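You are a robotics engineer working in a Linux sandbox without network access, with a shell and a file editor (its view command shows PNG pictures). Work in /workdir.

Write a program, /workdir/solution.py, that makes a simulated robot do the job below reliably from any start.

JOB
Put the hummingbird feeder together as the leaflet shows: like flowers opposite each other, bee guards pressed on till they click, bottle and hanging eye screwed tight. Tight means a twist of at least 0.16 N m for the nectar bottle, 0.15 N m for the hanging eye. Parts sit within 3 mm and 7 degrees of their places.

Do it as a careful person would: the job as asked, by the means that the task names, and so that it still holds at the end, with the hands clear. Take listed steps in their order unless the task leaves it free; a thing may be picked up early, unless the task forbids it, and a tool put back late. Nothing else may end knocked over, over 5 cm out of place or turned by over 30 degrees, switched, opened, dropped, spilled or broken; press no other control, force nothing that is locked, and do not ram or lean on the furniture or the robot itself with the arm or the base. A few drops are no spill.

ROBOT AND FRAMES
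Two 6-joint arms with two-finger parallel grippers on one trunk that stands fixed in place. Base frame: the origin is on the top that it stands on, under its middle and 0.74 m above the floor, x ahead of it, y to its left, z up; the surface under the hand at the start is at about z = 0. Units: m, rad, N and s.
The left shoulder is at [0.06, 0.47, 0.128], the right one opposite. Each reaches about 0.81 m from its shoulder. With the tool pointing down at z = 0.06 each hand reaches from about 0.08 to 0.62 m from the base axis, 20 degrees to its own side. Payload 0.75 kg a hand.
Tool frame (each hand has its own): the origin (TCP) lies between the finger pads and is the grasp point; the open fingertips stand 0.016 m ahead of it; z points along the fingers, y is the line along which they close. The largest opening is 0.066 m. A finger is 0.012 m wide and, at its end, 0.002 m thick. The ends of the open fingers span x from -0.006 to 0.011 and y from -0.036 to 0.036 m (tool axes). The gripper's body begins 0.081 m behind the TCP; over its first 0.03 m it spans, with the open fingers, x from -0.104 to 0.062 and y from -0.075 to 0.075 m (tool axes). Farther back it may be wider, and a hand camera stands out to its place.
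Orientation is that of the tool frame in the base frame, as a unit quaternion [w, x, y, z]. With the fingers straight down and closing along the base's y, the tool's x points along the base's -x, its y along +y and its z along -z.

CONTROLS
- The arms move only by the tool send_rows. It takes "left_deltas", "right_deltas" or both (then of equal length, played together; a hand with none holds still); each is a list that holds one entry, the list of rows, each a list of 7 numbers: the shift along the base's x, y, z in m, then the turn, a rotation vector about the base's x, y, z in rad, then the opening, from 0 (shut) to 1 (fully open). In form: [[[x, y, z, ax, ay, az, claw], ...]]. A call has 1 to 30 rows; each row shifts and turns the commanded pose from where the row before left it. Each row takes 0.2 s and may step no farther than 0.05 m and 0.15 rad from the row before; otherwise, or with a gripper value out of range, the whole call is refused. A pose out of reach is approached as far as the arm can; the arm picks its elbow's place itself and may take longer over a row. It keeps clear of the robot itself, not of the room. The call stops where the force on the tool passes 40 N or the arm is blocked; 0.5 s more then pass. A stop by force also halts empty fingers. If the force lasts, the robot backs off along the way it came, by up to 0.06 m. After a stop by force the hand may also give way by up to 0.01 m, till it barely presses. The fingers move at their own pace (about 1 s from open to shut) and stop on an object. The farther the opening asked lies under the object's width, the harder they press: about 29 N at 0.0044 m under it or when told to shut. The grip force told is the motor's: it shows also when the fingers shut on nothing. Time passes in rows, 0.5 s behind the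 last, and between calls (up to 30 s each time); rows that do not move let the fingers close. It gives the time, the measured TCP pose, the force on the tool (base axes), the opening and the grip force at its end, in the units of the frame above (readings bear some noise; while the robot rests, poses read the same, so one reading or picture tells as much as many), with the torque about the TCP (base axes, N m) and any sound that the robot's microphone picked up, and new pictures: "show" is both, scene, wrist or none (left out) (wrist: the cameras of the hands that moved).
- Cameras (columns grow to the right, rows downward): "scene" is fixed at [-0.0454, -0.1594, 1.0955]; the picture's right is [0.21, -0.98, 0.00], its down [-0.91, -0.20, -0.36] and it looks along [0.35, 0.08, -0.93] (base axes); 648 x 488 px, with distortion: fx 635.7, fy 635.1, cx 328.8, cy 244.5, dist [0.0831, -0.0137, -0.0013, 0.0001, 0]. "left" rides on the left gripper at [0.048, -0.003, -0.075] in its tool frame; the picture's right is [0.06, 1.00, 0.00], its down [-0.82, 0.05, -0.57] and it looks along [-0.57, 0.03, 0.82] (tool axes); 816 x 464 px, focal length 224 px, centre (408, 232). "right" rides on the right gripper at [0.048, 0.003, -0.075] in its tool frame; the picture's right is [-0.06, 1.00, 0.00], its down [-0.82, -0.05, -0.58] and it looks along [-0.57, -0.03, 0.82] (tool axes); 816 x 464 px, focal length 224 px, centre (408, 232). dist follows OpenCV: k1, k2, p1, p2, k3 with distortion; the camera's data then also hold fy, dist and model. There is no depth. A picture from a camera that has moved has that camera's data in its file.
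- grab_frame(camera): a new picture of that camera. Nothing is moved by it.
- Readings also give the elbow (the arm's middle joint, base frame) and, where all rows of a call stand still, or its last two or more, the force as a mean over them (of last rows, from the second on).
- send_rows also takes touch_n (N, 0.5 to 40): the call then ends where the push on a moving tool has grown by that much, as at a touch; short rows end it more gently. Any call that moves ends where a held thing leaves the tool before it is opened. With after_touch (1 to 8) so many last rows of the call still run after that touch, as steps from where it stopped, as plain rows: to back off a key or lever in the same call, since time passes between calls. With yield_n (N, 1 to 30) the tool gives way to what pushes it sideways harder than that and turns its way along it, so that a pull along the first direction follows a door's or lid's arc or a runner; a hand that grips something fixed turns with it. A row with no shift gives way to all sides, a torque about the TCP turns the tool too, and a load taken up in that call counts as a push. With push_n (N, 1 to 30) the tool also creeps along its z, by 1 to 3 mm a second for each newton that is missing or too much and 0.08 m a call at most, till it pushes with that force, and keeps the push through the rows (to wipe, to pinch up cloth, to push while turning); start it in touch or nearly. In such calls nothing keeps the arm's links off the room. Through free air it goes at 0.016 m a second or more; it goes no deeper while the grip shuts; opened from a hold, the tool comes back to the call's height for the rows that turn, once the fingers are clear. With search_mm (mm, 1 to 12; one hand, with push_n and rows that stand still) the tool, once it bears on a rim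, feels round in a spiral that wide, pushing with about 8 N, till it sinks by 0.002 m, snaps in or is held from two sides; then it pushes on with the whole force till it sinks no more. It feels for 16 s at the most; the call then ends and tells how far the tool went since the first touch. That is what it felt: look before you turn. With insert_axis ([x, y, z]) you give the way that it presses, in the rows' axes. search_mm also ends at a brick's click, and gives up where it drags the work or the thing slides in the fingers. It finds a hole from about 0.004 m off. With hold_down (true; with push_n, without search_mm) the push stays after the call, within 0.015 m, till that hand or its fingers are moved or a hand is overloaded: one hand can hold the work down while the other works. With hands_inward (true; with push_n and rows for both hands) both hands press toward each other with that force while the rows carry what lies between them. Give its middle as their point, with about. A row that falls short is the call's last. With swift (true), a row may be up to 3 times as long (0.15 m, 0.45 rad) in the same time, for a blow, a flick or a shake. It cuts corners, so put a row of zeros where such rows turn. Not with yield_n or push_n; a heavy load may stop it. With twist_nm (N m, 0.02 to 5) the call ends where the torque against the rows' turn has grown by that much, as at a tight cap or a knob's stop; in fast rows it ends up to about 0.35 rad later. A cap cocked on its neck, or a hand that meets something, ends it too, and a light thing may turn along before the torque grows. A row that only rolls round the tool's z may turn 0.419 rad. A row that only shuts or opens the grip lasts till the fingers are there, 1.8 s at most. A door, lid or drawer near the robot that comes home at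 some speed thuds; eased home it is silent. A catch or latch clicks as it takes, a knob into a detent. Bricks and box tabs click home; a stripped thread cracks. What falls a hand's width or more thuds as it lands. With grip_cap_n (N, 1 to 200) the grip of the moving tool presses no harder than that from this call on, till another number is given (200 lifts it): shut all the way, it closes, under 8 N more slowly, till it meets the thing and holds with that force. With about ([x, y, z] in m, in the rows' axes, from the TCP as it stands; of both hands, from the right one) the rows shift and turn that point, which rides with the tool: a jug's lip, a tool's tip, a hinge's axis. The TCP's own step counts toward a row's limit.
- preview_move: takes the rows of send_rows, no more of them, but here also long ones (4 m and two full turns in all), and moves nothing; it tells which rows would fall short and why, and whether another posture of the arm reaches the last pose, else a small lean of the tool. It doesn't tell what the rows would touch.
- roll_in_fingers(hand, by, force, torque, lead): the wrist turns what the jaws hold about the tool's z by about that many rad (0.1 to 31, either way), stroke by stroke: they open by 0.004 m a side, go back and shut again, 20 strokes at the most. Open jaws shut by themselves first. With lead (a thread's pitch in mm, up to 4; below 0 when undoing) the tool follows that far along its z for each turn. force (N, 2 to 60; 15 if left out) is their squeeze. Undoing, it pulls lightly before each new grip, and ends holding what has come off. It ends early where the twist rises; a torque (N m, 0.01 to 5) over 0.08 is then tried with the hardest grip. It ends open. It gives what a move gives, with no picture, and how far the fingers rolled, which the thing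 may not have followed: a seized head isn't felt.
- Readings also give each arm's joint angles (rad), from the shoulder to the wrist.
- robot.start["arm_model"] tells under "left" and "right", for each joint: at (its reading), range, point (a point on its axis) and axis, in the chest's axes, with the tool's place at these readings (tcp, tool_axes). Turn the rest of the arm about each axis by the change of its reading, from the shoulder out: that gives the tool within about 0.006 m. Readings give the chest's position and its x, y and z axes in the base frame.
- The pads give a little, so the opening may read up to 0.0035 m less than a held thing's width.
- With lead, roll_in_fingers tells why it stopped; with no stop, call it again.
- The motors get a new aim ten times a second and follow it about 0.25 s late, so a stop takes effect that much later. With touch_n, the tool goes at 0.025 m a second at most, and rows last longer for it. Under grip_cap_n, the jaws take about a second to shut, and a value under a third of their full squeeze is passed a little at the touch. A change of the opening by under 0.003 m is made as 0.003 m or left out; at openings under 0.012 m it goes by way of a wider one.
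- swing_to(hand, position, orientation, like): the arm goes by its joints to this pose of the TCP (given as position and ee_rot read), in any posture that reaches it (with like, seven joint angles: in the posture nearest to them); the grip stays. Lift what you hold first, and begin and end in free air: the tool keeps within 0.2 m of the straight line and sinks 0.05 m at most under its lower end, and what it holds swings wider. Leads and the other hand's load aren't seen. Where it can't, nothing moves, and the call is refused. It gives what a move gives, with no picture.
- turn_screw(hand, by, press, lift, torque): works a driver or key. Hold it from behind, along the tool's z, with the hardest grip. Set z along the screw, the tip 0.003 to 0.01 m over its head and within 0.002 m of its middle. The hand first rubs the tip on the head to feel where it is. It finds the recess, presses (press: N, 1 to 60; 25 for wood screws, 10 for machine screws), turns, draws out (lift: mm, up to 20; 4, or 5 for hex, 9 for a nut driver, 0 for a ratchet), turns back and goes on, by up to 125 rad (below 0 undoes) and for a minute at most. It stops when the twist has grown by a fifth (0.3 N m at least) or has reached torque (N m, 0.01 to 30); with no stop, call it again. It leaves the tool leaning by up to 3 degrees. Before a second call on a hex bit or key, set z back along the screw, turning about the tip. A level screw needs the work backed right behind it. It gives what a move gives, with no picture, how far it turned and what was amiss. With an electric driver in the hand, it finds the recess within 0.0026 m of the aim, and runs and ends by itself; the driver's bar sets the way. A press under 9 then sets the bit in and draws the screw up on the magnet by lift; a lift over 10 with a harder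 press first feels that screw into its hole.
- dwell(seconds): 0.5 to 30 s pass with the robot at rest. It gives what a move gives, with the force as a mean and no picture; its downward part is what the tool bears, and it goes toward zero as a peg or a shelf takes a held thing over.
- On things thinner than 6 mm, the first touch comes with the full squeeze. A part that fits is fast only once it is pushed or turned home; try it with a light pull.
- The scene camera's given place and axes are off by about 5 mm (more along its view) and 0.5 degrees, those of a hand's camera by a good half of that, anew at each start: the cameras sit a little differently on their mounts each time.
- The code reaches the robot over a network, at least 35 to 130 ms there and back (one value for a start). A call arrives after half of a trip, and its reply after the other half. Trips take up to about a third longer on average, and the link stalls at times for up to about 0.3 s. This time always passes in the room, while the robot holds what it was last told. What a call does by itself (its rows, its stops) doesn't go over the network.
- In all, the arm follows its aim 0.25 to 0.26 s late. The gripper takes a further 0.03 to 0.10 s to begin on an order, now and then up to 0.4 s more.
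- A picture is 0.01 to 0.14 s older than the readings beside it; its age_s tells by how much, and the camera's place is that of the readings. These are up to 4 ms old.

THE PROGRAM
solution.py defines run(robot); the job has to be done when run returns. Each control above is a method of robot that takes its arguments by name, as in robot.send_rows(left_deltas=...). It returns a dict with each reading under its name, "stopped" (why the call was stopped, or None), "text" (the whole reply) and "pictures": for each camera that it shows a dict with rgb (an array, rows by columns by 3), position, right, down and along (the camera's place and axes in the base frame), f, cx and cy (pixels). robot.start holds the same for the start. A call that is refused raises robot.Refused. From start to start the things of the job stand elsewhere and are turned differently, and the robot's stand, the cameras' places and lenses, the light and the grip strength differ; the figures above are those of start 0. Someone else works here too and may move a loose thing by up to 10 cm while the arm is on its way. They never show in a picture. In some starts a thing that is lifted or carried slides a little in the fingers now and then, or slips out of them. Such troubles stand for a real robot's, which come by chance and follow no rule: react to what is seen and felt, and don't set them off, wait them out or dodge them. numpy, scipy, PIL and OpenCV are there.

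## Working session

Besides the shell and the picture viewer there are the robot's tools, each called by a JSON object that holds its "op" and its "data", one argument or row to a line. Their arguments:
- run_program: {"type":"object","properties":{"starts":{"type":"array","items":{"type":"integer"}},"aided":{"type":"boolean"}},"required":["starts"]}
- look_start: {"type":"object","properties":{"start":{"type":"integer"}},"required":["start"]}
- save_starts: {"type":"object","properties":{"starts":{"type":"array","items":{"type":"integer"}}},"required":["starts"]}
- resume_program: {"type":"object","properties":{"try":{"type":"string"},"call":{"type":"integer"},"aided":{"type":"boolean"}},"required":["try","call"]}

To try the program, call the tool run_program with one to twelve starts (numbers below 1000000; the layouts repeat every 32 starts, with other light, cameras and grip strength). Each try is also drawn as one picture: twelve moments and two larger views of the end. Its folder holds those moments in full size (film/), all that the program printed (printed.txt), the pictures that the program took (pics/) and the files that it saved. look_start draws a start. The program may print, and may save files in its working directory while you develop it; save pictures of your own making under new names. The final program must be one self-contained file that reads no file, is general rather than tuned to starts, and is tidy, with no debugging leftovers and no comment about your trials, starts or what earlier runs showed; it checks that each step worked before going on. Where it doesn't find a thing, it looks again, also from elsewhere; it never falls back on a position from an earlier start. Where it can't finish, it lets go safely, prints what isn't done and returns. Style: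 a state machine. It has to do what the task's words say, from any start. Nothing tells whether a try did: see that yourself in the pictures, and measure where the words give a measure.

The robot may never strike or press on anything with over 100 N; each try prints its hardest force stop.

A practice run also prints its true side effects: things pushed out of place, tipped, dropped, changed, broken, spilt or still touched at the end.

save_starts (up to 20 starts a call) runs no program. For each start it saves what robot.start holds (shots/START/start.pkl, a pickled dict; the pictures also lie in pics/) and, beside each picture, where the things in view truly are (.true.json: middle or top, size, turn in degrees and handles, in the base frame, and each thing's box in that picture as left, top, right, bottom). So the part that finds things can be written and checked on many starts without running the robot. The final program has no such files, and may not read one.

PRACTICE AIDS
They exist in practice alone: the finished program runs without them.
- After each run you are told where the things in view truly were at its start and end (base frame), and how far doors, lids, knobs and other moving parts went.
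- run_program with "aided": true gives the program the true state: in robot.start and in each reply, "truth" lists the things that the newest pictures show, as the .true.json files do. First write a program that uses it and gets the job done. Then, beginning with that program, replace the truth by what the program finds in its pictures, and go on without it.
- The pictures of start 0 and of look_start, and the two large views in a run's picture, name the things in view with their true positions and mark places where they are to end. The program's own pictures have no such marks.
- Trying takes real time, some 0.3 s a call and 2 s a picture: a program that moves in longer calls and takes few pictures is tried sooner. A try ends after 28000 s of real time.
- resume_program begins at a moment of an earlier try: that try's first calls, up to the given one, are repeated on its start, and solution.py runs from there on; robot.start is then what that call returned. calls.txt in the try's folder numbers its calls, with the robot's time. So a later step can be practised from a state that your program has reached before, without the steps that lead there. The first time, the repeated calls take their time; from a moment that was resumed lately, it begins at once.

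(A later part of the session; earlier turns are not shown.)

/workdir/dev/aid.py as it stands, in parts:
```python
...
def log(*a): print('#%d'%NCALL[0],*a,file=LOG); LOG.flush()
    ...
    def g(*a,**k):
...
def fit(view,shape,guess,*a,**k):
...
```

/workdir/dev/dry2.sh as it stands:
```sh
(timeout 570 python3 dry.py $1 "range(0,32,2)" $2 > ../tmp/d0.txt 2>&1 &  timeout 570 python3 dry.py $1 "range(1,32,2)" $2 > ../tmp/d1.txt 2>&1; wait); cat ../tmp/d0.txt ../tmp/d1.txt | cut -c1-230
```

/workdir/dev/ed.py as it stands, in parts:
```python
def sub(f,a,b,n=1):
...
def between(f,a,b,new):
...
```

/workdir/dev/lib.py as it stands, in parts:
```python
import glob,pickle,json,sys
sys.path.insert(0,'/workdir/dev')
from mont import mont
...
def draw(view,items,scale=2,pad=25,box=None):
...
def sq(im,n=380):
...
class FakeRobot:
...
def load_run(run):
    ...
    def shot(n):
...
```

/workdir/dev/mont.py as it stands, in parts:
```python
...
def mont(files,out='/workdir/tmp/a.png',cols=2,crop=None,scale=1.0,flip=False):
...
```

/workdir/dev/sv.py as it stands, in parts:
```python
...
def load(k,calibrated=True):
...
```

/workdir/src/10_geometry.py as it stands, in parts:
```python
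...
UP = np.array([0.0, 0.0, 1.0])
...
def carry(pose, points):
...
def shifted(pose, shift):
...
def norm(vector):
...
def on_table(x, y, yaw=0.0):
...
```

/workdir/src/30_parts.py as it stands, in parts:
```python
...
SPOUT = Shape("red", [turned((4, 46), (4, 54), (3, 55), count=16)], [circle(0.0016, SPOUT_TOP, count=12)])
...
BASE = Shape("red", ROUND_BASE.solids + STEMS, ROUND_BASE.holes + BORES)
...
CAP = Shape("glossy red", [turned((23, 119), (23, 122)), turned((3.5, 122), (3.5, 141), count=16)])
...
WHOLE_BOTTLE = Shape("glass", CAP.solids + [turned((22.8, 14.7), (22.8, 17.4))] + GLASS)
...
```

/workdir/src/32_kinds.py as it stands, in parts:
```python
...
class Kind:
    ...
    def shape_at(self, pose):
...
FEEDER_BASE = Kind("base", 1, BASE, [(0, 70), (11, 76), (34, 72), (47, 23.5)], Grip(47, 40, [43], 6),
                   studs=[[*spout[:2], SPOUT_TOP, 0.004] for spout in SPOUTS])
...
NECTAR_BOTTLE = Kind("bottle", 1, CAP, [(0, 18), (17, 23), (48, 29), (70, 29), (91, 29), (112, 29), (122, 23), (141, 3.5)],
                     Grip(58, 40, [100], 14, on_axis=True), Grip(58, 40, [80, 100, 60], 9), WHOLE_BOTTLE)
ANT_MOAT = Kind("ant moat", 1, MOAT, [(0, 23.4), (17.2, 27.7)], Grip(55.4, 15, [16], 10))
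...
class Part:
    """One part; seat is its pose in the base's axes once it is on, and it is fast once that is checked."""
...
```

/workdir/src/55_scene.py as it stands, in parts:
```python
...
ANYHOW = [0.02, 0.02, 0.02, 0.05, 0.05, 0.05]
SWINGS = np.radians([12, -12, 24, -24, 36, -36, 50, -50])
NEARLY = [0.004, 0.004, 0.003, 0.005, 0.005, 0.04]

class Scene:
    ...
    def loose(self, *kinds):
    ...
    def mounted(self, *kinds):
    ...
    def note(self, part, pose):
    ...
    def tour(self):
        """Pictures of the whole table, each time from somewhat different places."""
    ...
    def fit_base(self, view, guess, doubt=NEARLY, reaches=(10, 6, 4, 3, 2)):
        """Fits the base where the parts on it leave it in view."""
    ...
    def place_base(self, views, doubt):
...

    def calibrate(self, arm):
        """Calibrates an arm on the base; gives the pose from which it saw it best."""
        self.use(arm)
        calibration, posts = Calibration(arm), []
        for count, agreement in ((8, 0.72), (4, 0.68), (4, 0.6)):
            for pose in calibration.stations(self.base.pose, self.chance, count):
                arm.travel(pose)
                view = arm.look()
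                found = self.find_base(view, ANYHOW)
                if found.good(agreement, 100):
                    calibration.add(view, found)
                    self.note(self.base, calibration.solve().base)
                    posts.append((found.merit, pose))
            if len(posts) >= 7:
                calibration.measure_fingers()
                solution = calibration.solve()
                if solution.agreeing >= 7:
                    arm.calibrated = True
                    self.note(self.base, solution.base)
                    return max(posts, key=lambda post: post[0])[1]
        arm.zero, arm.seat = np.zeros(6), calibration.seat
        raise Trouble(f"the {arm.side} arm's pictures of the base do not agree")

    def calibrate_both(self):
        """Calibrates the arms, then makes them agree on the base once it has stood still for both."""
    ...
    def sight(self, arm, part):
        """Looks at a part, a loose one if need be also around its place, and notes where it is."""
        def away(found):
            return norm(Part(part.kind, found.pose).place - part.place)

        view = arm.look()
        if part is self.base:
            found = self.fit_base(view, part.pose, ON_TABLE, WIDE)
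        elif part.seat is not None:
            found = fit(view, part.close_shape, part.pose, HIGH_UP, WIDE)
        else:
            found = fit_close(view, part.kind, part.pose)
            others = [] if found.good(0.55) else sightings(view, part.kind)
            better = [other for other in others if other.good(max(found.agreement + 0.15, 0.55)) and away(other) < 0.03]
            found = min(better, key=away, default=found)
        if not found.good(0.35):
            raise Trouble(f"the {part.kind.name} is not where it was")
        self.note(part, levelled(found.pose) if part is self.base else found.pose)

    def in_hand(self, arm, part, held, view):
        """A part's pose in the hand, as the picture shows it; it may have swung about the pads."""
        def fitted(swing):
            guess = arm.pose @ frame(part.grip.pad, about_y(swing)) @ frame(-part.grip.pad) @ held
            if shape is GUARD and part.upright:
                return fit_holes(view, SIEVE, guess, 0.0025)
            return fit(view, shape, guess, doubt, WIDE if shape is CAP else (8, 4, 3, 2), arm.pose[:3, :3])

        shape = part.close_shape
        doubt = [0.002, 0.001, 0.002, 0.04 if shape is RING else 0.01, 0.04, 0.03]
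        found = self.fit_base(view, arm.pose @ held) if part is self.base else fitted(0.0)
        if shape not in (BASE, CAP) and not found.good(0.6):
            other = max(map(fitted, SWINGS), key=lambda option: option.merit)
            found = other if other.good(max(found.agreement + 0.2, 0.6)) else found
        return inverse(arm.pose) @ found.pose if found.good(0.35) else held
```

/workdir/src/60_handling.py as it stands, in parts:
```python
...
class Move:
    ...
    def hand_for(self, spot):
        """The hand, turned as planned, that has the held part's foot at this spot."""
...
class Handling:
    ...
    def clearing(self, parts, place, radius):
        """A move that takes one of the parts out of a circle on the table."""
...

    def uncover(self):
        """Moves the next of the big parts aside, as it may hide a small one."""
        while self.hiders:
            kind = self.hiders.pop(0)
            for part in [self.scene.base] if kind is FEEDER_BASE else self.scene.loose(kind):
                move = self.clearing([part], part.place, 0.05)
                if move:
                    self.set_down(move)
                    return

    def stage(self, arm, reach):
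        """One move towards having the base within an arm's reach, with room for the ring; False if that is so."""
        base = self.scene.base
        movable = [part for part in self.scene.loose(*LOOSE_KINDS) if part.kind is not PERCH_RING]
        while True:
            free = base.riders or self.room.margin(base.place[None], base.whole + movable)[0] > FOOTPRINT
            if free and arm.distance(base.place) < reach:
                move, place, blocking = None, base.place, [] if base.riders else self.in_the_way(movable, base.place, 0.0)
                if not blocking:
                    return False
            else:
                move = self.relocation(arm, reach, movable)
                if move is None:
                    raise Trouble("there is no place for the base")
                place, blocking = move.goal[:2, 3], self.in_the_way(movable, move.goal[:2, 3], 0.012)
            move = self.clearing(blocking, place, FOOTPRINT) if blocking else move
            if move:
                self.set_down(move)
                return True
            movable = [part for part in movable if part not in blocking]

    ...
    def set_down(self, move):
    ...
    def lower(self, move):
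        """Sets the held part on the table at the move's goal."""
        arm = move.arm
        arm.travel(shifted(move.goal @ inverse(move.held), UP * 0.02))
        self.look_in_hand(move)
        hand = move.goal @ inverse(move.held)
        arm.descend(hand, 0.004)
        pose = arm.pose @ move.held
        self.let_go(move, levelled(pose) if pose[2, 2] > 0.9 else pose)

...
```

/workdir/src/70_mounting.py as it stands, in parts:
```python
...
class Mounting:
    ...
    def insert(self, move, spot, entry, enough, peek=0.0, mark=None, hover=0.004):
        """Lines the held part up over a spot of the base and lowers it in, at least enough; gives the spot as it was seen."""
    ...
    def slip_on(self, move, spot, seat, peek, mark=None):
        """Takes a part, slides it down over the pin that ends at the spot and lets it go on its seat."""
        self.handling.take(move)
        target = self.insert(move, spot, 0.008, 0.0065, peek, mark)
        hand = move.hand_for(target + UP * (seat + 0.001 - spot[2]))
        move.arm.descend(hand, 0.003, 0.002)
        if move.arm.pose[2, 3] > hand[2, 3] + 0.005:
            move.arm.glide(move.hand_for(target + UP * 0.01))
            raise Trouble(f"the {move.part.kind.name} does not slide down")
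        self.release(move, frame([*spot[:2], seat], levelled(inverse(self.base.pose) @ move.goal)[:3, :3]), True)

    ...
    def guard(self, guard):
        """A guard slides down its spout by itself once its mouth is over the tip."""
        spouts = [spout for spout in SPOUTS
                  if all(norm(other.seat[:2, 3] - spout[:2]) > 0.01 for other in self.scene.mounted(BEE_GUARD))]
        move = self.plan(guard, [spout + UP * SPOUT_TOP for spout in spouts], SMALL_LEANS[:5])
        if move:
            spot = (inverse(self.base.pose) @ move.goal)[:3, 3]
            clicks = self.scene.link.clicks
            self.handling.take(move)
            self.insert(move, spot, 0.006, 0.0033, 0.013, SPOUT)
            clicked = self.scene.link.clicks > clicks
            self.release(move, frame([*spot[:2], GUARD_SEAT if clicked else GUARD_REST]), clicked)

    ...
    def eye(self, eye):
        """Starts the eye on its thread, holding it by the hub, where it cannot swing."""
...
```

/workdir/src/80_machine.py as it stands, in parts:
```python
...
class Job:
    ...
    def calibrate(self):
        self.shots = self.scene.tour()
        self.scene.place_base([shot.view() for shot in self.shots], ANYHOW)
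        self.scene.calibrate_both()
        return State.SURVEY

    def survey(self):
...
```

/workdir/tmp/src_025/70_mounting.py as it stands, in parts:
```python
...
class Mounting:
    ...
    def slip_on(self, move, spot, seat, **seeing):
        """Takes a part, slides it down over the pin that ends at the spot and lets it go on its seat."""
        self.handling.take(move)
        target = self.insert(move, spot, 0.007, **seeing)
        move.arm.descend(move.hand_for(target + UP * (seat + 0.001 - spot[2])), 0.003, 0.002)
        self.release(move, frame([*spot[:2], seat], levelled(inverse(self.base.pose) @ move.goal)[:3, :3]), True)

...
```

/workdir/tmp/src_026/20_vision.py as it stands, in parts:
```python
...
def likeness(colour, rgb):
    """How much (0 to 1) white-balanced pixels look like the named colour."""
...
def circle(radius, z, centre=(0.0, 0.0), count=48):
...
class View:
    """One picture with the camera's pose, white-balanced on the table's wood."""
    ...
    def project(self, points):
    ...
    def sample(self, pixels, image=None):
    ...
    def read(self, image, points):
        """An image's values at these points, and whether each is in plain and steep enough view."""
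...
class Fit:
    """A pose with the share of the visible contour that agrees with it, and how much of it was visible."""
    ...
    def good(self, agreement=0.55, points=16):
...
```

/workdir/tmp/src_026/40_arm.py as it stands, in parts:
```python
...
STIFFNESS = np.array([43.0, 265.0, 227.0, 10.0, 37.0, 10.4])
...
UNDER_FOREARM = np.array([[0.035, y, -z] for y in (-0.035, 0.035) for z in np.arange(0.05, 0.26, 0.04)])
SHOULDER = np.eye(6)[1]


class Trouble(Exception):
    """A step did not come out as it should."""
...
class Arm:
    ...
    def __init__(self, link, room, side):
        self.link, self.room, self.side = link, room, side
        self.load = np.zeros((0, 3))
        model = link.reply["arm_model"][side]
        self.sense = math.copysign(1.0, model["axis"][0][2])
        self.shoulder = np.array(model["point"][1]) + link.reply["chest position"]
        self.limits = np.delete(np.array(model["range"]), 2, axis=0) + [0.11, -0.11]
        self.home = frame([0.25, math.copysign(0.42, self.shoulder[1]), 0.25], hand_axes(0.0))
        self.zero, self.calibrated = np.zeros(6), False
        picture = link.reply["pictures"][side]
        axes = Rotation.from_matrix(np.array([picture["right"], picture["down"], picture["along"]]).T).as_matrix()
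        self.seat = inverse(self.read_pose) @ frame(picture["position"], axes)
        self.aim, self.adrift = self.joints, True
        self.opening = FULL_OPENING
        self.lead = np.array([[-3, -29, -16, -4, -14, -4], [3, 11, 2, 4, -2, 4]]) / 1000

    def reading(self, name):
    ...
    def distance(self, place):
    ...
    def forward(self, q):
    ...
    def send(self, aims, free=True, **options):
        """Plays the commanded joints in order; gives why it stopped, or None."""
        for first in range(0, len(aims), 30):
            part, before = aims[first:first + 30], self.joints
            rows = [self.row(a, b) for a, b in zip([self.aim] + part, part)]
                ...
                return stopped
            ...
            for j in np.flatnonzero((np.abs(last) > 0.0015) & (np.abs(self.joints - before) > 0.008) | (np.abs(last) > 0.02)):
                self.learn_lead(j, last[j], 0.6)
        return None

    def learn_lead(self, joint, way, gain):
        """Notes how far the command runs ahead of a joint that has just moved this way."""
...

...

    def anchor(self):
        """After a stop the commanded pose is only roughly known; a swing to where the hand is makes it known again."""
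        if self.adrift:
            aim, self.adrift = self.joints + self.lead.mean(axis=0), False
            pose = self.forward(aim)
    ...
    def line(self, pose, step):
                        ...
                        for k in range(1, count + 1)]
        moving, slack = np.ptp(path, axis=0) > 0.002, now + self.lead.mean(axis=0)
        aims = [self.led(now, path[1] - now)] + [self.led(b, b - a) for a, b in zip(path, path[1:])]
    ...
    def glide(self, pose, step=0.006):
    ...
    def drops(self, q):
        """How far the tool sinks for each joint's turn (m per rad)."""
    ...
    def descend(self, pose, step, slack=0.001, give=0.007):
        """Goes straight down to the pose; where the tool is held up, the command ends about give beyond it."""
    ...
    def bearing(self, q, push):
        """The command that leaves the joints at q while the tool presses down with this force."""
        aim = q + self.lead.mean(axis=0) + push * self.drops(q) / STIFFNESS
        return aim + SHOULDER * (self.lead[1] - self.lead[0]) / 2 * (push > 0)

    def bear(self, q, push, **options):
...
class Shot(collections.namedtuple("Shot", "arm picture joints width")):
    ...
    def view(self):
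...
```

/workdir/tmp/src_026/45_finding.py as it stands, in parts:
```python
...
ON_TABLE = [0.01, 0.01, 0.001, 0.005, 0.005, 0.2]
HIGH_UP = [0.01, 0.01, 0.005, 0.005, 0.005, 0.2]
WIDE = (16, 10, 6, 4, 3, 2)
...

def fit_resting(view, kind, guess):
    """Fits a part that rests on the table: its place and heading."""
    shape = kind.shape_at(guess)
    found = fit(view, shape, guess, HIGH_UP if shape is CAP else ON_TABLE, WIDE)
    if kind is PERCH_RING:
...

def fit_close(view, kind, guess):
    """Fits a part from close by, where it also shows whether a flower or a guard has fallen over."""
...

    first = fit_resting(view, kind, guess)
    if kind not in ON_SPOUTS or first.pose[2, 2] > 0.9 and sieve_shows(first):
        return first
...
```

```bash
cd /workdir; cp -r src tmp/src_027; cat > tmp/p.py <<'E'
import sys; sys.path.insert(0,'/workdir/dev')
from ed import *
A='src/40_arm.py'
sub(A,'''        self.lead = np.array([[-3, -29, -16, -4, -14, -4], [3, 11, 2, 4, -2, 4]]) / 1000
''','''        self.lead = USUAL_LEAD.copy()
''')
sub(A,'''SHOULDER = np.eye(6)[1]
''','''SHOULDER = np.eye(6)[1]
USUAL_LEAD = np.array([[-4, -39, -14, -4, -8, -4], [4, -1, 4, 4, 3, 4]]) / 1000
LEAD_PER_REACH = np.outer([-0.081, -0.021], SHOULDER)
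''')
sub(A,"self.learn_lead(j, last[j], 0.6)","self.learn_lead(j, last[j], 0.3)")
between(A,"    def learn_lead(","    def anchor(",'''    def leads(self, q):
        """How far the command has to run ahead of each joint, backwards and forwards; the shoulder's load adds to it."""
        return self.lead + LEAD_PER_REACH * (self.distance(self.forward(q)[:3, 3]) - 0.4)

    def learn_lead(self, joint, way, gain):
        """Notes how far the command runs ahead of a joint that has just moved this way."""
        q, side, lead = self.joints, int(way > 0), self.lead[:, joint]
        miss = np.clip(self.aim[joint] - q[joint] - self.leads(q)[side, joint], -0.02, 0.02)
        lead += gain * miss * np.where(np.arange(2) == side, 1.0, 0.4)
        lead[1 - side] -= math.copysign(max(0.8 * np.ptp(USUAL_LEAD[:, joint]) - (lead[1] - lead[0]), 0.0), way)

    def led(self, goal, way):
        backwards, forwards = self.leads(goal)
        return goal + np.where(way > 0, forwards, backwards)

    def slack(self, q):
        """The command that holds the joints at q without urging any of them."""
        return q + self.leads(q).mean(axis=0)

''')
sub(A,"aim, self.adrift = self.joints + self.lead.mean(axis=0), False","aim, self.adrift = self.slack(self.joints), False")
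sub(A,"np.ptp(path, axis=0) > 0.002, now + self.lead.mean(axis=0)","np.ptp(path, axis=0) > 0.002, self.slack(now)")
sub(A,'''        aim = q + self.lead.mean(axis=0) + push * self.drops(q) / STIFFNESS
        return aim + SHOULDER * (self.lead[1] - self.lead[0]) / 2 * (push > 0)
''','''        aim = np.where(SHOULDER * push > 0, self.led(q, SHOULDER), self.slack(q))
        return aim + push * self.drops(q) / STIFFNESS
''')
M='src/70_mounting.py'
sub(M,"self.insert(move, spot, 0.006, 0.0033, 0.013, SPOUT)","self.insert(move, spot, 0.006, 0.0046, 0.013, SPOUT)")
sub(M,'''        hand = move.hand_for(target + UP * (seat + 0.001 - spot[2]))
        move.arm.descend(hand, 0.003, 0.002)
        if move.arm.pose[2, 3] > hand[2, 3] + 0.005:
            move.arm.glide(move.hand_for(target + UP * 0.01))
            raise Trouble(f"the {move.part.kind.name} does not slide down")
''','''        move.arm.descend(move.hand_for(target + UP * (seat + 0.001 - spot[2])), 0.003, 0.002)
''')
H='src/60_handling.py'
between(H,"    def uncover(","    def stage(",'''    def uncover(self):
        """Moves the next of the big parts aside, as it may hide a small one."""
        for kind in self.hiders:
            parts = [self.scene.base] if kind is FEEDER_BASE else self.scene.loose(kind)
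            move = self.clearing(parts, parts[0].place, 0.05) if parts else None
            if move:
                self.set_down(move)
                self.hiders = [other for other in self.hiders if other is not kind] + [kind]
                return

''')
sub(H,'''        arm.descend(hand, 0.004)
        pose =''','''        arm.descend(hand, 0.004)
        arm.bear(arm.joints, 0)
        pose =''')
F='src/45_finding.py'
sub(F,"def fit_resting(view, kind, guess):","def fit_resting(view, kind, guess, reaches=WIDE):")
sub(F,"HIGH_UP if shape is CAP else ON_TABLE, WIDE)","HIGH_UP if shape is CAP else ON_TABLE, reaches)")
sub(F,"    first = fit_resting(view, kind, guess)\n","    first = max((fit_resting(view, kind, guess, reaches) for reaches in (WIDE, WIDE[-3:])), key=lambda found: found.merit)\n")
S='src/55_scene.py'
sub(S,'''        elif part.seat is not None:
            found = fit(view, part.close_shape, part.pose, HIGH_UP, WIDE)
''','''        elif part.seat is not None:
            under = self.mounted(NECTAR_BOTTLE, ANT_MOAT)[-1]
            found = fit(view, under.shape, under.pose, HIGH_UP, WIDE)
            if part is not under and found.good(0.35):
                found = fit(view, part.close_shape, shifted(part.pose, (found.pose - under.pose)[:3, 3]), ON_STUD, WIDE[2:])
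''')
sub(S,'''NEARLY = [''','''ON_STUD = [0.0005, 0.0005, 0.002, 0.005, 0.005, 0.2]
NEARLY = [''')
J='src/80_machine.py'
sub(J,'''        self.shots = self.scene.tour()
        self.scene.place_base([shot.view() for shot in self.shots], ANYHOW)
        self.scene.calibrate_both()
''','''        shots = self.scene.tour()
        self.scene.place_base([shot.view() for shot in shots], ANYHOW)
        self.scene.calibrate_both()
        self.shots = shots if self.scene.base_stands_as_in([shot.view() for shot in shots]) else None
''')
sub(S,'''    def calibrate(self, arm):''','''    def base_stands_as_in(self, views):
        fits = [self.fit_base(view, self.base.pose) for view in views]
        return any(found.good(0.6, 60) and norm((found.pose - self.base.pose)[:2, 3]) < 0.01 for found in fits)

    def calibrate(self, arm):''')
E
python3 tmp/p.py; grep -n "\.lead" src/*.py dev/aid.py | cut -c1-160; cat dev/lb2.py; sed -n 60,80p dev/lib.py; cat dev/e14.py
```

```text
src/40_arm.py:40:        self.lead = USUAL_LEAD.copy()
src/40_arm.py:137:        return self.lead + LEAD_PER_REACH * (self.distance(self.forward(q)[:3, 3]) - 0.4)
src/40_arm.py:141:        q, side, lead = self.joints, int(way > 0), self.lead[:, joint]
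src/40_arm.py:142:        miss = np.clip(self.aim[joint] - q[joint] - self.leads(q)[side, joint], -0.02, 0.02)
src/40_arm.py:147:        backwards, forwards = self.leads(goal)
src/40_arm.py:152:        return q + self.leads(q).mean(axis=0)
dev/aid.py:28:hook(Arm,'send',after=lambda r,s,aims,free=True,**o:REC.append(dict(n=NCALL[0],side=s.side,aim=s.aim,q=s.joints,f=s.reading('wrist_force'),m=s.rea
from lib import *
import re
out=[]
for run in sorted(r.split('/')[-1] for r in glob.glob('/workdir/runs/02[4-7]_start*')):
    L=open(f'/workdir/runs/{run}/log.txt').read().split('\n'); sc,d,shot=load_run(run); F=d['FITS']; on=False; n=lambda l:int(l.split()[0][1:])
    for l in L:
        if 'TAKE' in l: on='bottle' in l; ns=[]; tl=l
        if on and 'fit glass' in l and n(l) not in ns: ns.append(n(l))
        if on and (' held ' in l or 'TROUBLE' in l or 'SURPRISE' in l):
            on=False
            if ns:
                for m in ns:
                    f=next(f for f in F if f[0]==m); s=shot(m); out.append(dict(run=run,n=m,inhand=' held ' in l and m==ns[-1],first=m==ns[0],view=s.view(),guess=f[2],pose=f[3],ag=f[4],truth=[o for o in d['SHOTS'][m]['truth'] if o['name']=='nectar bottle']))
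                if '-v' in sys.argv: print(run[:3]+'_'+run[9:],tl.split('tilts')[1],*['%.2f(%.0f %.0f)'%(o['ag'],*(inverse(o['guess'])@o['pose'])[[2,1],3]*1000) for o in out[-len(ns):]],l.split(' w ')[0].split(None,1)[1][:30])
for o in out:
    v=o.pop('view'); o.update(rgb=v.rgb.astype(np.float16),hidden=v.hidden,camera=v.camera,focal=v.focal,middle=v.middle,size=v.size)
pickle.dump(out,open('/workdir/tmp/lb.pkl','wb'))
    k=int(run.split('start')[1])%32; d=pickle.load(open(f'/workdir/runs/{run}/rec.pkl','rb')); sc=Scene(FakeRobot(k))
    for a in sc.arms:
        if a.side in d['CAL']: a.zero,a.seat=d['CAL'][a.side]; a.calibrated=True
    names=sorted((f for f in glob.glob(f'/workdir/runs/{run}/pics/*.png') if not f.split('/')[-1].startswith('000')),key=lambda f:int(f.split('/')[-1].split('_')[0]))
    files=dict(zip(sorted(d['SHOTS']),names)); assert len(names)==len(d['SHOTS']),(len(names),len(d['SHOTS']))
    def shot(n):
        s=d['SHOTS'][n]; return Shot(sc.left if s['side']=='left' else sc.right,dict(rgb=np.array(Image.open(files[n]).convert('RGB')),f=s['f'],cx=s['cx'],cy=s['cy']),s['q'],s['w'])
    return sc,d,shot

def EXPERIMENT(robot):
    job=Job(robot); sc,h=job.scene,job.handling; job.visits[State.SURVEY]+=1
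    job.calibrate(); job.survey(); _row=Arm.row
    for part in sc.loose(BEE_GUARD)+sc.loose(PINK_FLOWER)+sc.loose(ANT_MOAT):
        try:
            m=h.shifting(part)
            if m is None: continue
            h.take(m); a=m.arm; end=shifted(m.goal@inverse(m.held),UP*.10); d=unit((m.goal[:3,3]-part.pose[:3,3])*[1,1,0])
            a.travel(shifted(end,-d*.1)); aims=a.through([a.solve(shifted(end,d*.06))],.03); n=[0]
            def row(s,p,q):
                n[0]+=1
                if n[0]>2: s.opening=m.grip.opening
                return _row(s,p,q)
            Arm.row=row; a.send(aims); Arm.row=_row; h.carrying=None; a.load=a.load[:0]; sc.note(part,m.goal); a.anchor()
            a.travel(end); a.shoot(); log('DROPPED',part.kind.name,mm(part.place),tp(part))
        except (Trouble,Surprise) as t: Arm.row=_row; log('skip',t); h.free_hands()
    job.calibrate=lambda:State.RECOVER
    job.run()
```

```bash
cd /workdir/dev; export OMP_NUM_THREADS=1; cat > st0.py <<'E'
from lib import *
ims=[]
for run,name in (('025_start1','flower'),('025_start24','flower'),('027_start10','guard'),('027_start13','flower'),('026_start20','eye'),('025_start25','flower')):
    sc,d,shot=load_run(run); ns=sorted(d['SHOTS'])[-26:]
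    T={}
    for n in ns:
        for o in d['SHOTS'][n]['truth'] or []: T[(o['name'],round(o['centre'][0]*50),round(o['centre'][1]*50))]=o
    b=[o for k,o in T.items() if 'base' in k[0]][-1]; c=np.array(b['centre'])
    print(run,b['centre'],[(o['name'],((np.array(o['centre'])-c*[1,1,0])*1000).round().tolist(),round(o['tilt'])) for o in T.values() if name in o['name'] and norm(np.array(o['centre'][:2])-c[:2])<.13])
    V=[shot(n).view() for n in ns]; V=sorted((v for v in V if v.read(v.hidden,c[None])[1][0]),key=lambda v:norm(v.camera[:2,3]-c[:2]))[:2]
    for v in V:
        u=v.project(c+[0,0,.03]); r=120 if name!='eye' else 150; ims.append(sq(draw(v,[(SPOUT,np.eye(4))],3,box=np.clip(np.r_[u-r,u+r],0,None)),330))
mont(ims,4)
E
python3 st0.py
```

```text
025_start1 [0.294, -0.109, 0.028] [('white flower', [8.0, -40.0, 51.0], 90), ('pink flower', [52.0, 6.0, 40.0], 0), ('white flower', [-7.0, 53.0, 40.0], 0), ('pink flower', [-54.0, -7.0, 40.0], 0)]
025_start24 [0.189, -0.044, 0.028] [('white flower', [16.0, -51.0, 44.0], 32), ('pink flower', [-53.0, 4.0, 40.0], 0), ('white flower', [4.0, 51.0, 40.0], 0), ('pink flower', [54.0, -5.0, 40.0], 0)]
027_start10 [0.436, -0.358, 0.028] [('bee guard', [-53.0, -67.0, 26.0], 133), ('bee guard', [34.0, 42.0, 54.0], 0)]
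027_start13 [0.476, -0.373, 0.028] [('white flower', [-48.0, 21.0, 40.0], 0), ('pink flower', [21.0, 48.0, 40.0], 0), ('white flower', [48.0, -22.0, 40.0], 0), ('pink flower', [0.0, -5.0, 44.0], 24)]
026_start20 [0.475, -0.413, 0.028] [('hanging eye', [-26.0, -4.0, 185.0], 49)]
025_start25 [0.131, -0.12, 0.028] [('white flower', [-36.0, -39.0, 40.0], 0), ('white flower', [36.0, 39.0, 40.0], 0), ('pink flower', [40.0, -35.0, 40.0], 0)]Traceback (most recent call last):
  File "/workdir/dev/st0.py", line 13, in <module>
    mont(ims,4)
    ~~~~^^^^^^^
  File "/workdir/dev/mont.py", line 14, in mont
    cv2.imwrite(out,np.vstack([np.hstack(ims[i:i+cols]) for i in range(0,len(ims),cols)]))
    ~~~~~~~~~~~^^^^^^^^^^^^^^^^^^^^^^^^^^^^^^^^^^^^^^^^^^^^^^^^^^^^^^^^^^^^^^^^^^^^^^^^^^^
cv2.error: OpenCV(4.12.0) :-1: error: (-5:Bad argument) in function 'imwrite'
> Overload resolution failed:
>  - Expected 'filename' to be a str or path-like object
>  - Expected 'filename' to be a str or path-like object
```

```bash
cd /workdir/dev; export OMP_NUM_THREADS=1; sed -i 's/^mont(ims,4)/mont(ims,cols=4)/' st0.py; python3 st0.py >/dev/null; cat mont.py | head -8
```

```text
import cv2,numpy as np,sys
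def mont(files,out='/workdir/tmp/a.png',cols=2,crop=None,scale=1.0,flip=False):
    ims=[]
    for f in files:
        im=cv2.imread(f) if isinstance(f,str) else f
        if crop: im=im[crop[1]:crop[3],crop[0]:crop[2]]
        if flip: im=im[::-1,::-1]
        im=cv2.resize(im,None,fx=scale,fy=scale,interpolation=cv2.INTER_CUBIC if scale>1 else cv2.INTER_AREA).copy()
```

View /workdir/tmp/a.png

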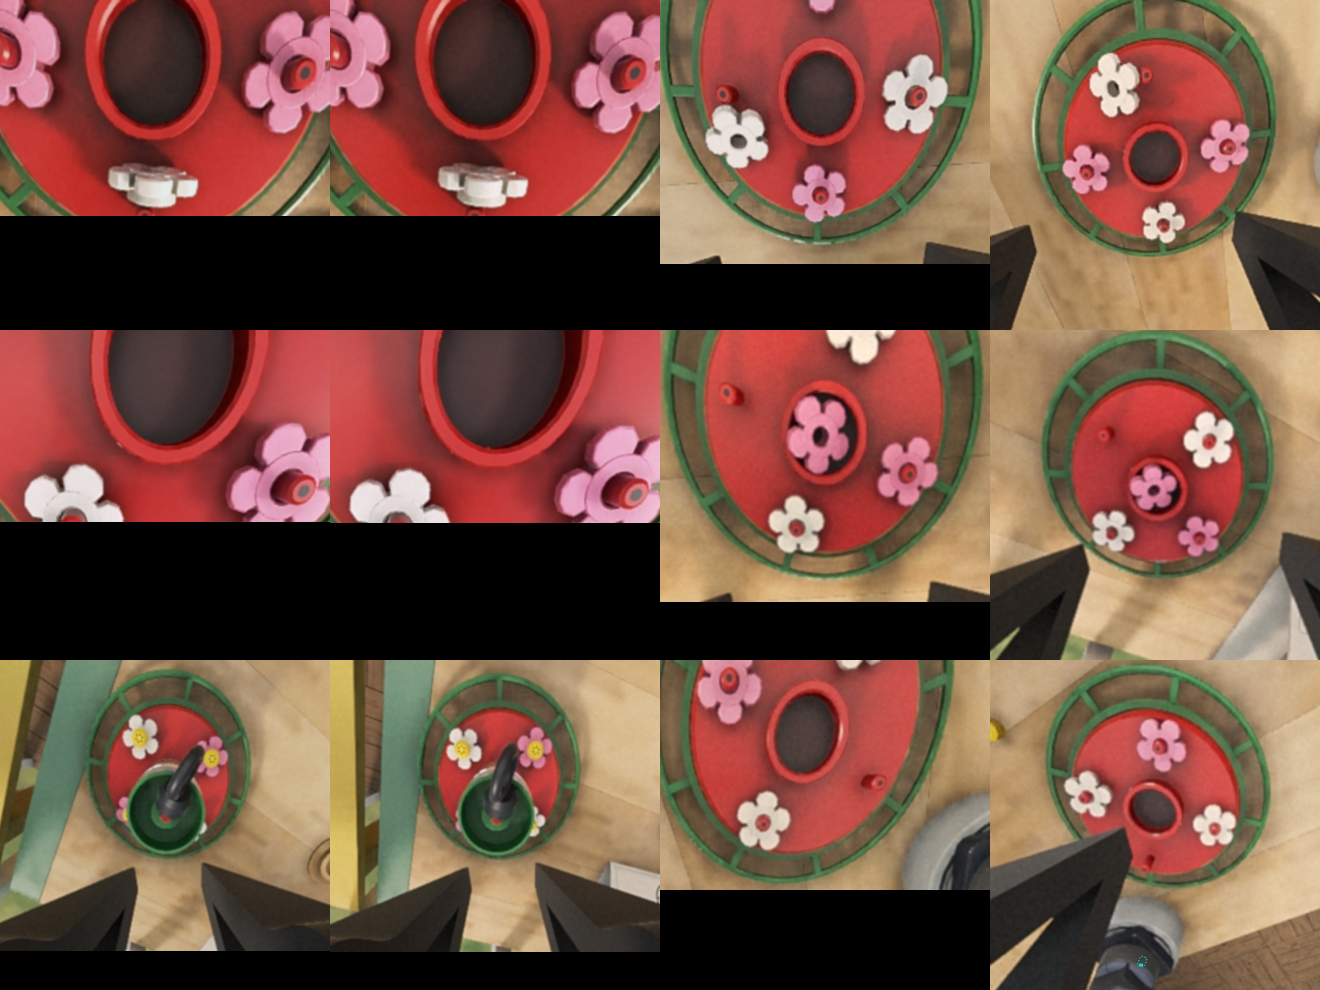

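```bash
cd /workdir; cd dev; export OMP_NUM_THREADS=1; cat > t1.py <<'E'
from lib import *
sc,d,shot=load_run('027_start27')
for o in pickle.load(open('/workdir/tmp/lb.pkl','rb')):
    if o['inhand']: continue
    v=View.__new__(View); v.rgb=o['rgb'].astype(np.float32)
    for k in('hidden','camera','focal','middle','size'): setattr(v,k,o[k])
    f=fit_close(v,NECTAR_BOTTLE,o['guess']); g=fit_resting(v,NECTAR_BOTTLE,o['guess'])
    if f.agreement<.5 or norm((f.pose-g.pose)[:3,3])>.001: print(o['run'],o['n'],'%.2f %.2f'%(g.agreement,f.agreement),(1000*(f.pose-o['guess'])[:2,3]).round(1),(1000*(g.pose-o['guess'])[:2,3]).round(1))
for run in ('027_start31','027_start1','027_start13','027_start27'):
    sc,d,shot=load_run(run); L=open(f'/workdir/runs/{run}/log.txt').read().split('\n'); l=next(l for l in L if ' base [' in l); x,y=map(float,l.split('[')[1].split(']')[0].split()); yaw=float(l.split(']')[1].split()[0])
    sc.note(sc.base,on_table(x/1000,y/1000,math.radians(yaw))); print(run,sc.base_stands_as_in([shot(n).view() for n in sorted(d['SHOTS'])[:11]]))
E
python3 t1.py; timeout 400 bash dry2.sh 0 19 2>&1 | tail -5 | cut -c1-200
```

```text
024_start2 523 0.47 0.47 [ 2.1 -1.1] [ 2.1 -1.1]
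024_start2 525 0.38 0.42 [-1.8 -0.8] [ 2.  -3.7]
024_start2 527 0.35 0.41 [-0.3 -0.6] [1.6 0. ]
024_start4 499 0.54 0.57 [-0.2 -1.3] [0.1 3.3]
024_start6 309 0.53 0.55 [-0.4 -0.6] [-0.1  0.6]
025_start18 345 0.49 0.53 [0.9 1.2] [ 4.6 -1.2]
025_start18 347 0.46 0.46 [-0.9  0.6] [-0.9  0.6]
026_start0 308 0.43 0.45 [-0.3  0.4] [-0.6 -0.9]
026_start0 310 0.45 0.45 [-0.   0.5] [-0.   0.5]
027_start17 357 0.53 0.55 [-1.4 -1.7] [-0.3 -1. ]
027_start27 281 0.41 0.41 [15.  -7.1] [15.  -7.1]
027_start27 283 0.26 0.26 [-0.6 -1.6] [-0.6 -1.6]
027_start31 False
027_start1 True
027_start13 True
027_start27 True
Traceback (most recent call last):
  File "/workdir/dev/dry.py", line 48, in <module>
    for j in eval(sys.argv[1]):
             ~~~~^^^^^^^^^^^^^
TypeError: 'int' object is not iterable
```

```bash
cd /workdir/dev; export OMP_NUM_THREADS=1; cat > t1.py <<'E'
from lib import *
ims=[]
for o in pickle.load(open('/workdir/tmp/lb.pkl','rb')):
    if o['inhand'] or (o['run'],o['n']) not in [('027_start27',281),('027_start27',283),('024_start2',525),('025_start18',345),('026_start0',308)]: continue
    v=View.__new__(View); v.rgb=o['rgb'].astype(np.float32)
    for k in('hidden','camera','focal','middle','size'): setattr(v,k,o[k])
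    f=fit_close(v,NECTAR_BOTTLE,o['guess']); print(o['truth'][0]['centre'],Part(NECTAR_BOTTLE,o['guess']).place,Part(NECTAR_BOTTLE,f.pose).place, fit_resting(v,NECTAR_BOTTLE,o['guess'],(4,3,2)).agreement)
    if o['run']=='027_start27': ims.append(sq(draw(v,[(WHOLE_BOTTLE,o['guess'])],3),400))
    ims.append(sq(draw(v,[(WHOLE_BOTTLE,f.pose)],3),400))
mont(ims[:6],cols=3)
E
python3 t1.py; cat dry2.sh
```

```text
[0.352, -0.194, 0.029] [ 0.3434 -0.184 ] [ 0.3423 -0.184 ] 0.41784037558685444
[0.114, -0.169, 0.029] [ 0.1091 -0.1654] [ 0.112  -0.1655] 0.5283018867924528
[0.192, -0.298, 0.029] [ 0.1877 -0.2977] [ 0.1874 -0.2972] 0.4473684210526316
[0.464, -0.089, 0.029] [ 0.4646 -0.0878] [ 0.4804 -0.0933] 0.22959183673469388
[0.464, -0.089, 0.029] [ 0.4804 -0.0933] [ 0.4807 -0.093 ] 0.2605042016806723
(timeout 570 python3 dry.py $1 "range(0,32,2)" $2 > ../tmp/d0.txt 2>&1 &  timeout 570 python3 dry.py $1 "range(1,32,2)" $2 > ../tmp/d1.txt 2>&1; wait); cat ../tmp/d0.txt ../tmp/d1.txt | cut -c1-230
```

View /workdir/tmp/a.png

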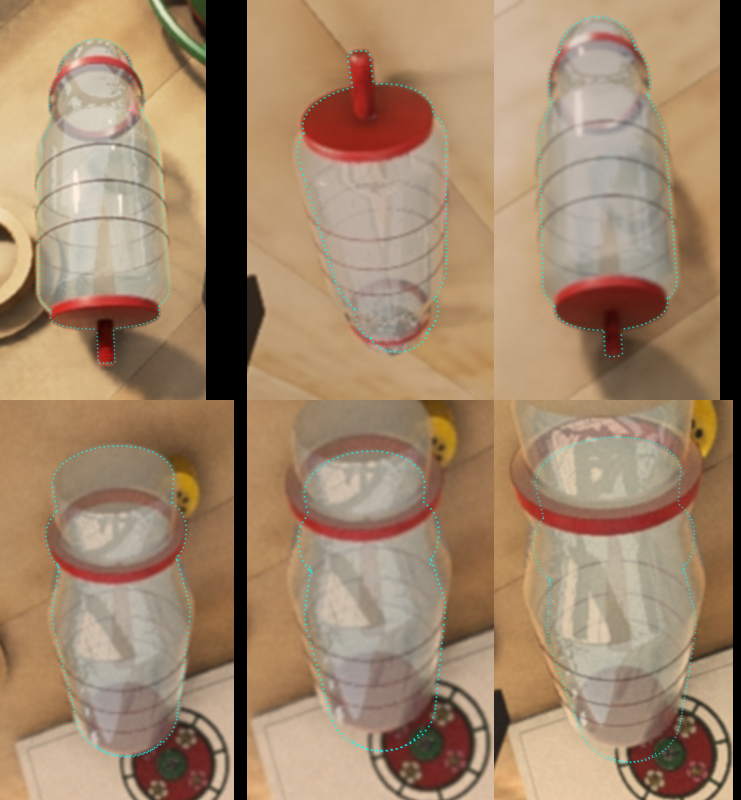

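```bash
cd /workdir/dev; export OMP_NUM_THREADS=1; cat > t1.py <<'E'
from lib import *
BAND=circle(0.0228,0.016)
def band(view,pose):
    points=carry(pose,BAND); nearest=np.argsort(np.linalg.norm(points-view.camera[:3,3],axis=1))[:14]
    return view.sample(view.project(points[nearest])[None],likeness('red',view.rgb)).mean()
for o in pickle.load(open('/workdir/tmp/lb.pkl','rb')):
    v=View.__new__(View); v.rgb=o['rgb'].astype(np.float32)
    for k in('hidden','camera','focal','middle','size'): setattr(v,k,o[k])
    if o['inhand']: continue
    F=[Fit(o['guess'])]+[fit_resting(v,NECTAR_BOTTLE,o['guess'],r) for r in (WIDE,(4,3,2))]
    print(o['run'][:3],o['run'][9:],*['%.2f/%.2f(%.0f)'%(f.agreement,band(v,f.pose),1000*norm((f.pose-o['guess'])[:2,3])) for f in F],end=' | ' if o['first'] else '\n')
E
python3 t1.py
```

```text
024 1 0.00/0.15(0) 0.56/0.15(2) 0.56/0.13(2) | 024 1 0.00/0.07(0) 0.54/0.13(1) 0.57/0.12(1)
024 1 0.00/0.06(0) 0.52/0.15(2) 0.51/0.14(2) | 024 1 0.00/0.10(0) 0.59/0.10(1) 0.60/0.10(0)
024 1 0.00/1.00(0) 0.77/1.00(1) 0.74/1.00(1) | 024 1 0.00/1.00(0) 0.68/1.00(0) 0.68/1.00(0)
024 1 0.00/1.00(0) 0.70/1.00(2) 0.70/1.00(2) | 024 1 0.00/1.00(0) 0.65/1.00(0) 0.66/1.00(0)
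024 1 0.00/0.05(0) 0.53/0.13(2) 0.52/0.13(2) | 024 1 0.00/0.09(0) 0.58/0.08(1) 0.56/0.09(1)
024 1 0.00/0.14(0) 0.54/0.26(1) 0.54/0.24(1) | 024 1 0.00/0.09(0) 0.59/0.13(1) 0.57/0.13(1)
024 1 0.00/0.05(0) 0.57/0.18(2) 0.48/0.21(2) | 024 1 0.00/0.09(0) 0.54/0.12(1) 0.53/0.11(0)
024 11 0.00/0.30(0) 0.54/0.35(3) 0.49/0.31(1) | 024 11 0.00/0.43(0) 0.49/0.43(0) 0.51/0.44(0)
024 12 0.00/0.98(0) 0.78/1.00(1) 0.77/1.00(1) | 024 12 0.00/0.99(0) 0.75/0.75(1) 0.76/0.80(1)
024 14 0.00/0.71(0) 0.75/0.74(4) 0.75/0.73(3) | 024 14 0.00/0.93(0) 0.72/0.97(1) 0.73/0.97(0)
024 2 0.00/0.46(0) 0.47/0.50(2) 0.46/0.57(2) | 024 2 0.00/0.38(0) 0.38/0.00(4) 0.42/0.70(2)
024 2 0.00/0.00(0) 0.35/0.00(2) 0.41/0.00(1)
024 4 0.00/1.00(0) 0.70/0.36(2) 0.73/0.33(2) | 024 4 0.00/0.00(0) 0.54/1.00(3) 0.57/0.00(1)
024 4 0.00/1.00(0) 0.56/1.00(1) 0.61/1.00(1)
024 5 0.00/0.51(0) 0.68/0.71(2) 0.68/0.71(2) | 024 5 0.00/0.74(0) 0.68/0.74(1) 0.70/0.73(1)
024 6 0.00/0.99(0) 0.69/0.69(1) 0.68/0.71(1) | 024 6 0.00/0.63(0) 0.53/0.55(1) 0.55/0.63(1)
024 8 0.00/0.44(0) 0.63/0.30(2) 0.65/0.28(2) | 024 8 0.00/0.65(0) 0.52/0.46(1) 0.55/0.46(1)
025 15 0.00/0.86(0) 0.78/1.00(2) 0.78/1.00(2) | 025 15 0.00/1.00(0) 0.77/1.00(1) 0.77/1.00(1)
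025 16 0.00/0.12(0) 0.65/0.08(0) 0.63/0.08(0) | 025 16 0.00/0.02(0) 0.70/0.01(0) 0.69/0.01(0)
025 18 0.00/0.21(0) 0.49/0.58(5) 0.53/0.27(1) | 025 18 0.00/0.51(0) 0.46/0.45(1) 0.45/0.47(1)
025 19 0.00/0.85(0) 0.45/0.95(1) 0.51/0.90(1) | 025 19 0.00/1.00(0) 0.46/1.00(0) 0.50/0.97(1)
025 2 0.00/1.00(0) 0.62/1.00(2) 0.58/1.00(1) | 025 2 0.00/0.98(0) 0.69/0.97(1) 0.68/0.98(0)
025 20 0.00/0.41(0) 0.65/0.39(1) 0.66/0.39(1) | 025 20 0.00/0.00(0) 0.63/0.00(1) 0.64/0.00(1)
025 20 0.00/0.83(0) 0.65/0.77(2) 0.66/0.77(2) | 025 20 0.00/0.93(0) 0.61/0.81(1) 0.57/0.90(1)
025 21 0.00/0.99(0) 0.73/0.98(2) 0.72/0.98(2) | 025 21 0.00/0.62(0) 0.65/0.01(1) 0.66/0.01(1)
025 23 0.00/0.88(0) 0.74/1.00(1) 0.74/1.00(1) | 025 23 0.00/1.00(0) 0.72/1.00(0) 0.71/1.00(0)
025 9 0.00/1.00(0) 0.85/1.00(0) 0.85/1.00(0) | 025 9 0.00/1.00(0) 0.87/1.00(1) 0.87/1.00(1)
026 0 0.00/0.29(0) 0.43/0.19(1) 0.45/0.40(0) | 026 0 0.00/0.40(0) 0.45/0.47(0) 0.44/0.46(0)
026 1 0.00/1.00(0) 0.68/0.00(5) 0.65/0.00(5) | 026 1 0.00/0.00(0) 0.57/0.56(3) 0.59/0.04(2)
026 1 0.00/0.68(0) 0.62/0.48(0) 0.63/0.46(0)
026 1 0.00/0.65(0) 0.64/0.96(2) 0.62/0.89(1) | 026 1 0.00/0.97(0) 0.64/0.99(0) 0.64/0.99(0)
026 20 0.00/0.35(0) 0.64/0.37(1) 0.64/0.37(1) | 026 20 0.00/0.00(0) 0.66/0.00(1) 0.63/0.00(1)
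026 20 0.00/0.97(0) 0.64/0.94(1) 0.63/0.94(1) | 026 20 0.00/0.92(0) 0.64/0.66(1) 0.64/0.89(1)
026 24 0.00/0.00(0) 0.77/0.00(6) 0.40/0.00(1) | 026 24 0.00/0.86(0) 0.83/1.00(3) 0.85/1.00(3) | 026 24 0.00/1.00(0) 0.80/1.00(0) 0.80/1.00(0)
026 24 0.00/0.36(0) 0.50/0.40(2) 0.52/0.35(3) | 026 24 0.00/0.35(0) 0.57/0.39(0) 0.56/0.34(0)
026 25 0.00/0.67(0) 0.67/0.53(3) 0.67/0.52(2) | 026 25 0.00/0.46(0) 0.75/0.01(5) 0.70/0.97(1)
026 25 0.00/0.08(0) 0.76/0.11(1) 0.74/0.09(1)
026 26 0.00/1.00(0) 0.87/1.00(1) 0.88/1.00(1) | 026 26 0.00/1.00(0) 0.84/1.00(0) 0.84/1.00(0)
026 26 0.00/0.80(0) 0.73/0.55(1) 0.73/0.54(1) | 026 26 0.00/0.83(0) 0.76/0.33(1) 0.76/0.35(1)
026 29 0.00/1.00(0) 0.70/0.95(1) 0.68/0.97(1) | 026 29 0.00/1.00(0) 0.63/0.73(1) 0.65/0.70(1)
026 29 0.00/0.89(0) 0.61/0.97(1) 0.62/0.99(1) | 026 29 0.00/0.96(0) 0.63/1.00(1) 0.63/1.00(1)
026 30 0.00/0.00(0) 0.78/1.00(5) 0.60/0.00(1) | 026 30 0.00/0.96(0) 0.79/1.00(1) 0.78/1.00(1)
026 31 0.00/0.68(0) 0.79/1.00(2) 0.79/1.00(2) | 026 31 0.00/1.00(0) 0.73/1.00(1) 0.73/1.00(1)
026 7 0.00/0.25(0) 0.65/0.69(6) 0.40/0.29(2) | 026 7 0.00/0.45(0) 0.56/0.57(4) 0.54/0.38(4)
026 7 0.00/0.53(0) 0.63/0.84(2) 0.62/0.84(2)
027 1 0.00/1.00(0) 0.62/0.00(4) 0.61/0.00(4) | 027 1 0.00/0.00(0) 0.61/0.43(3) 0.58/0.06(2)
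027 1 0.00/1.00(0) 0.61/0.24(2) 0.61/0.24(2)
027 1 0.00/0.77(0) 0.65/0.96(1) 0.63/0.86(0) | 027 1 0.00/0.95(0) 0.61/0.86(1) 0.62/0.87(1)
027 13 0.00/0.74(0) 0.53/0.83(1) 0.51/0.83(1) | 027 13 0.00/0.83(0) 0.51/0.00(4) 0.51/0.00(4)
027 13 0.00/0.00(0) 0.56/0.00(1) 0.57/0.00(1)
027 17 0.00/0.62(0) 0.50/0.75(2) 0.49/0.89(2) | 027 17 0.00/0.62(0) 0.53/0.87(1) 0.55/0.99(2)
027 20 0.00/0.30(0) 0.64/0.33(1) 0.67/0.34(1) | 027 20 0.00/0.00(0) 0.65/0.00(1) 0.66/0.00(1)
027 20 0.00/0.68(0) 0.66/0.32(2) 0.66/0.31(2) | 027 20 0.00/0.68(0) 0.49/0.89(1) 0.56/0.93(1)
027 22 0.00/0.94(0) 0.72/0.18(3) 0.74/0.20(3) | 027 22 0.00/0.00(0) 0.63/1.00(2) 0.63/1.00(2)
027 22 0.00/0.99(0) 0.67/1.00(1) 0.60/1.00(1)
027 26 0.00/1.00(0) 0.86/1.00(0) 0.87/1.00(1) | 027 26 0.00/1.00(0) 0.83/1.00(0) 0.82/1.00(0)
027 26 0.00/0.78(0) 0.75/0.38(1) 0.75/0.40(1) | 027 26 0.00/0.33(0) 0.75/0.17(0) 0.74/0.19(0)
027 27 0.00/1.00(0) 0.41/0.00(17) 0.23/1.00(0) | 027 27 0.00/0.00(0) 0.26/0.00(2) 0.26/0.00(2)
027 28 0.00/0.87(0) 0.83/1.00(3) 0.83/1.00(3) | 027 28 0.00/1.00(0) 0.74/1.00(1) 0.75/1.00(1)
027 31 0.00/0.84(0) 0.81/1.00(1) 0.81/1.00(1) | 027 31 0.00/1.00(0) 0.74/1.00(1) 0.73/1.00(1)
027 7 0.00/0.27(0) 0.68/0.76(4) 0.61/0.70(4) | 027 7 0.00/0.33(0) 0.51/0.32(3) 0.53/0.32(2)
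027 7 0.00/0.80(0) 0.59/0.70(1) 0.58/0.81(0)
```

```bash
cd /workdir; cat > tmp/p.py <<'E'
import sys; sys.path.insert(0,'/workdir/dev')
from ed import *
F='src/45_finding.py'
sub(F,"    first = max((fit_resting(view, kind, guess, reaches) for reaches in (WIDE, WIDE[-3:])), key=lambda found: found.merit)\n",
'''    first = fit_resting(view, kind, guess)
    if kind.shape_at(guess) is WHOLE_BOTTLE and not first.good(0.5):
        near = fit_resting(view, kind, guess, WIDE[-3:])
        return Fit(near.pose, 0.5, near.points) if band_shows(view, near.pose) else first
''')
sub(F,"def fit_close(",'''def band_shows(view, pose):
    """Whether the red band round the bottle's neck, which is plainer than the glass, is where this pose has it."""
    band = np.array([carry(pose, circle(0.0228, z)) for z in np.linspace(0.013, 0.019, 7)])
    facing = np.argsort(np.linalg.norm(band[3] - view.camera[:3, 3], axis=1))[:14]
    return view.sample(view.project(band[:, facing]), likeness("red", view.rgb)).mean(axis=1).max() > 0.5


def fit_close(''')
sub('src/55_scene.py',"if shape not in (BASE, CAP) and not found.good(0.6):","if part.kind not in (FEEDER_BASE, NECTAR_BOTTLE) and not found.good(0.6):")
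E
python3 tmp/p.py; cd dev; export OMP_NUM_THREADS=1; cat > t1.py <<'E'
from lib import *
g=None
for o in pickle.load(open('/workdir/tmp/lb.pkl','rb')):
    if o['inhand']: continue
    v=View.__new__(View); v.rgb=o['rgb'].astype(np.float32)
    for k in('hidden','camera','focal','middle','size'): setattr(v,k,o[k])
    g=o['guess'] if o['first'] else f.pose
    f=fit_close(v,NECTAR_BOTTLE,g)
    if f.agreement<=.5: print(o['run'],o['n'],'%.2f'%f.agreement,(1000*(f.pose-g)[:2,3]).round(1))
E
python3 t1.py; timeout 500 bash dry2.sh "[0]" 19 2>&1 | grep -v "put together" | tail -12 | cut -c1-200
```

```text
024_start11 342 0.50 [ 0.1 -0.2]
024_start2 523 0.50 [ 1.2 -2.2]
024_start2 525 0.50 [-1.1 -0. ]
024_start2 527 0.50 [ 0.3 -0.6]
025_start18 345 0.49 [ 4.6 -1.2]
025_start18 347 0.46 [-0.6  0.4]
025_start19 339 0.50 [1.  0.4]
026_start0 308 0.50 [-0.3  0.4]
026_start0 310 0.45 [-0.1 -0.6]
026_start24 440 0.50 [-2.  -0.8]
027_start20 350 0.50 [ 0.1 -0.7]
027_start27 281 0.50 [-0.5 -0.1]
027_start27 283 0.50 [ 0.1 -0.2]
3 0 13 2s riL ba> TROUBLE the ant moat does not go in base [ 0.2493 -0.0749]
5 0 18 3s gu> riL mo> ba12> bo45^ eyL19^ TROUBLE the hanging eye does not go in base [ 0.4706 -0.4069]
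7 0 10 1s riL bo10> TROUBLE no loose bee guard is to be seen base [ 0.187 -0.019]
9 0 17 6s riL ba> fl24 guL24> bo5^ eyL49^ TROUBLE the hanging eye does not go in base [ 0.2048 -0.0479]
13 0 16 3s riL ba> bo25^ eyL39^ TROUBLE the hanging eye does not go in base [ 0.2481 -0.093 ]
15 0 15 2s riL ba24> bo35^ mo12> TROUBLE the ant moat does not go in base [ 0.4937 -0.4084]
17 0 18 3s riL fl> mo> ba> bo30^ ey39^ TROUBLE the hanging eye does not go in base [ 0.1729 -0.0625]
21 0 17 4s ey14> riL ey49^ ba> fl24 bo25^ TROUBLE the hanging eye does not go in base [ 0.3374 -0.1233]
23 0 19 5s riL gu> baL> fl12 flL> bo40^ ey24> ey39^ TROUBLE the hanging eye does not go in base [ 0.1754 -0.0611]
29 0 16 2s riL fl> fl> ba> fl12 gu12 bo35^ TROUBLE the ant moat does not go in base [ 0.2933 -0.1048]
31 0 17 3s riL mo> ba12> fl24 bo45^ eyL19^ TROUBLE the hanging eye does not go in base [ 0.4715 -0.4219]
moves 15.9375 19
```

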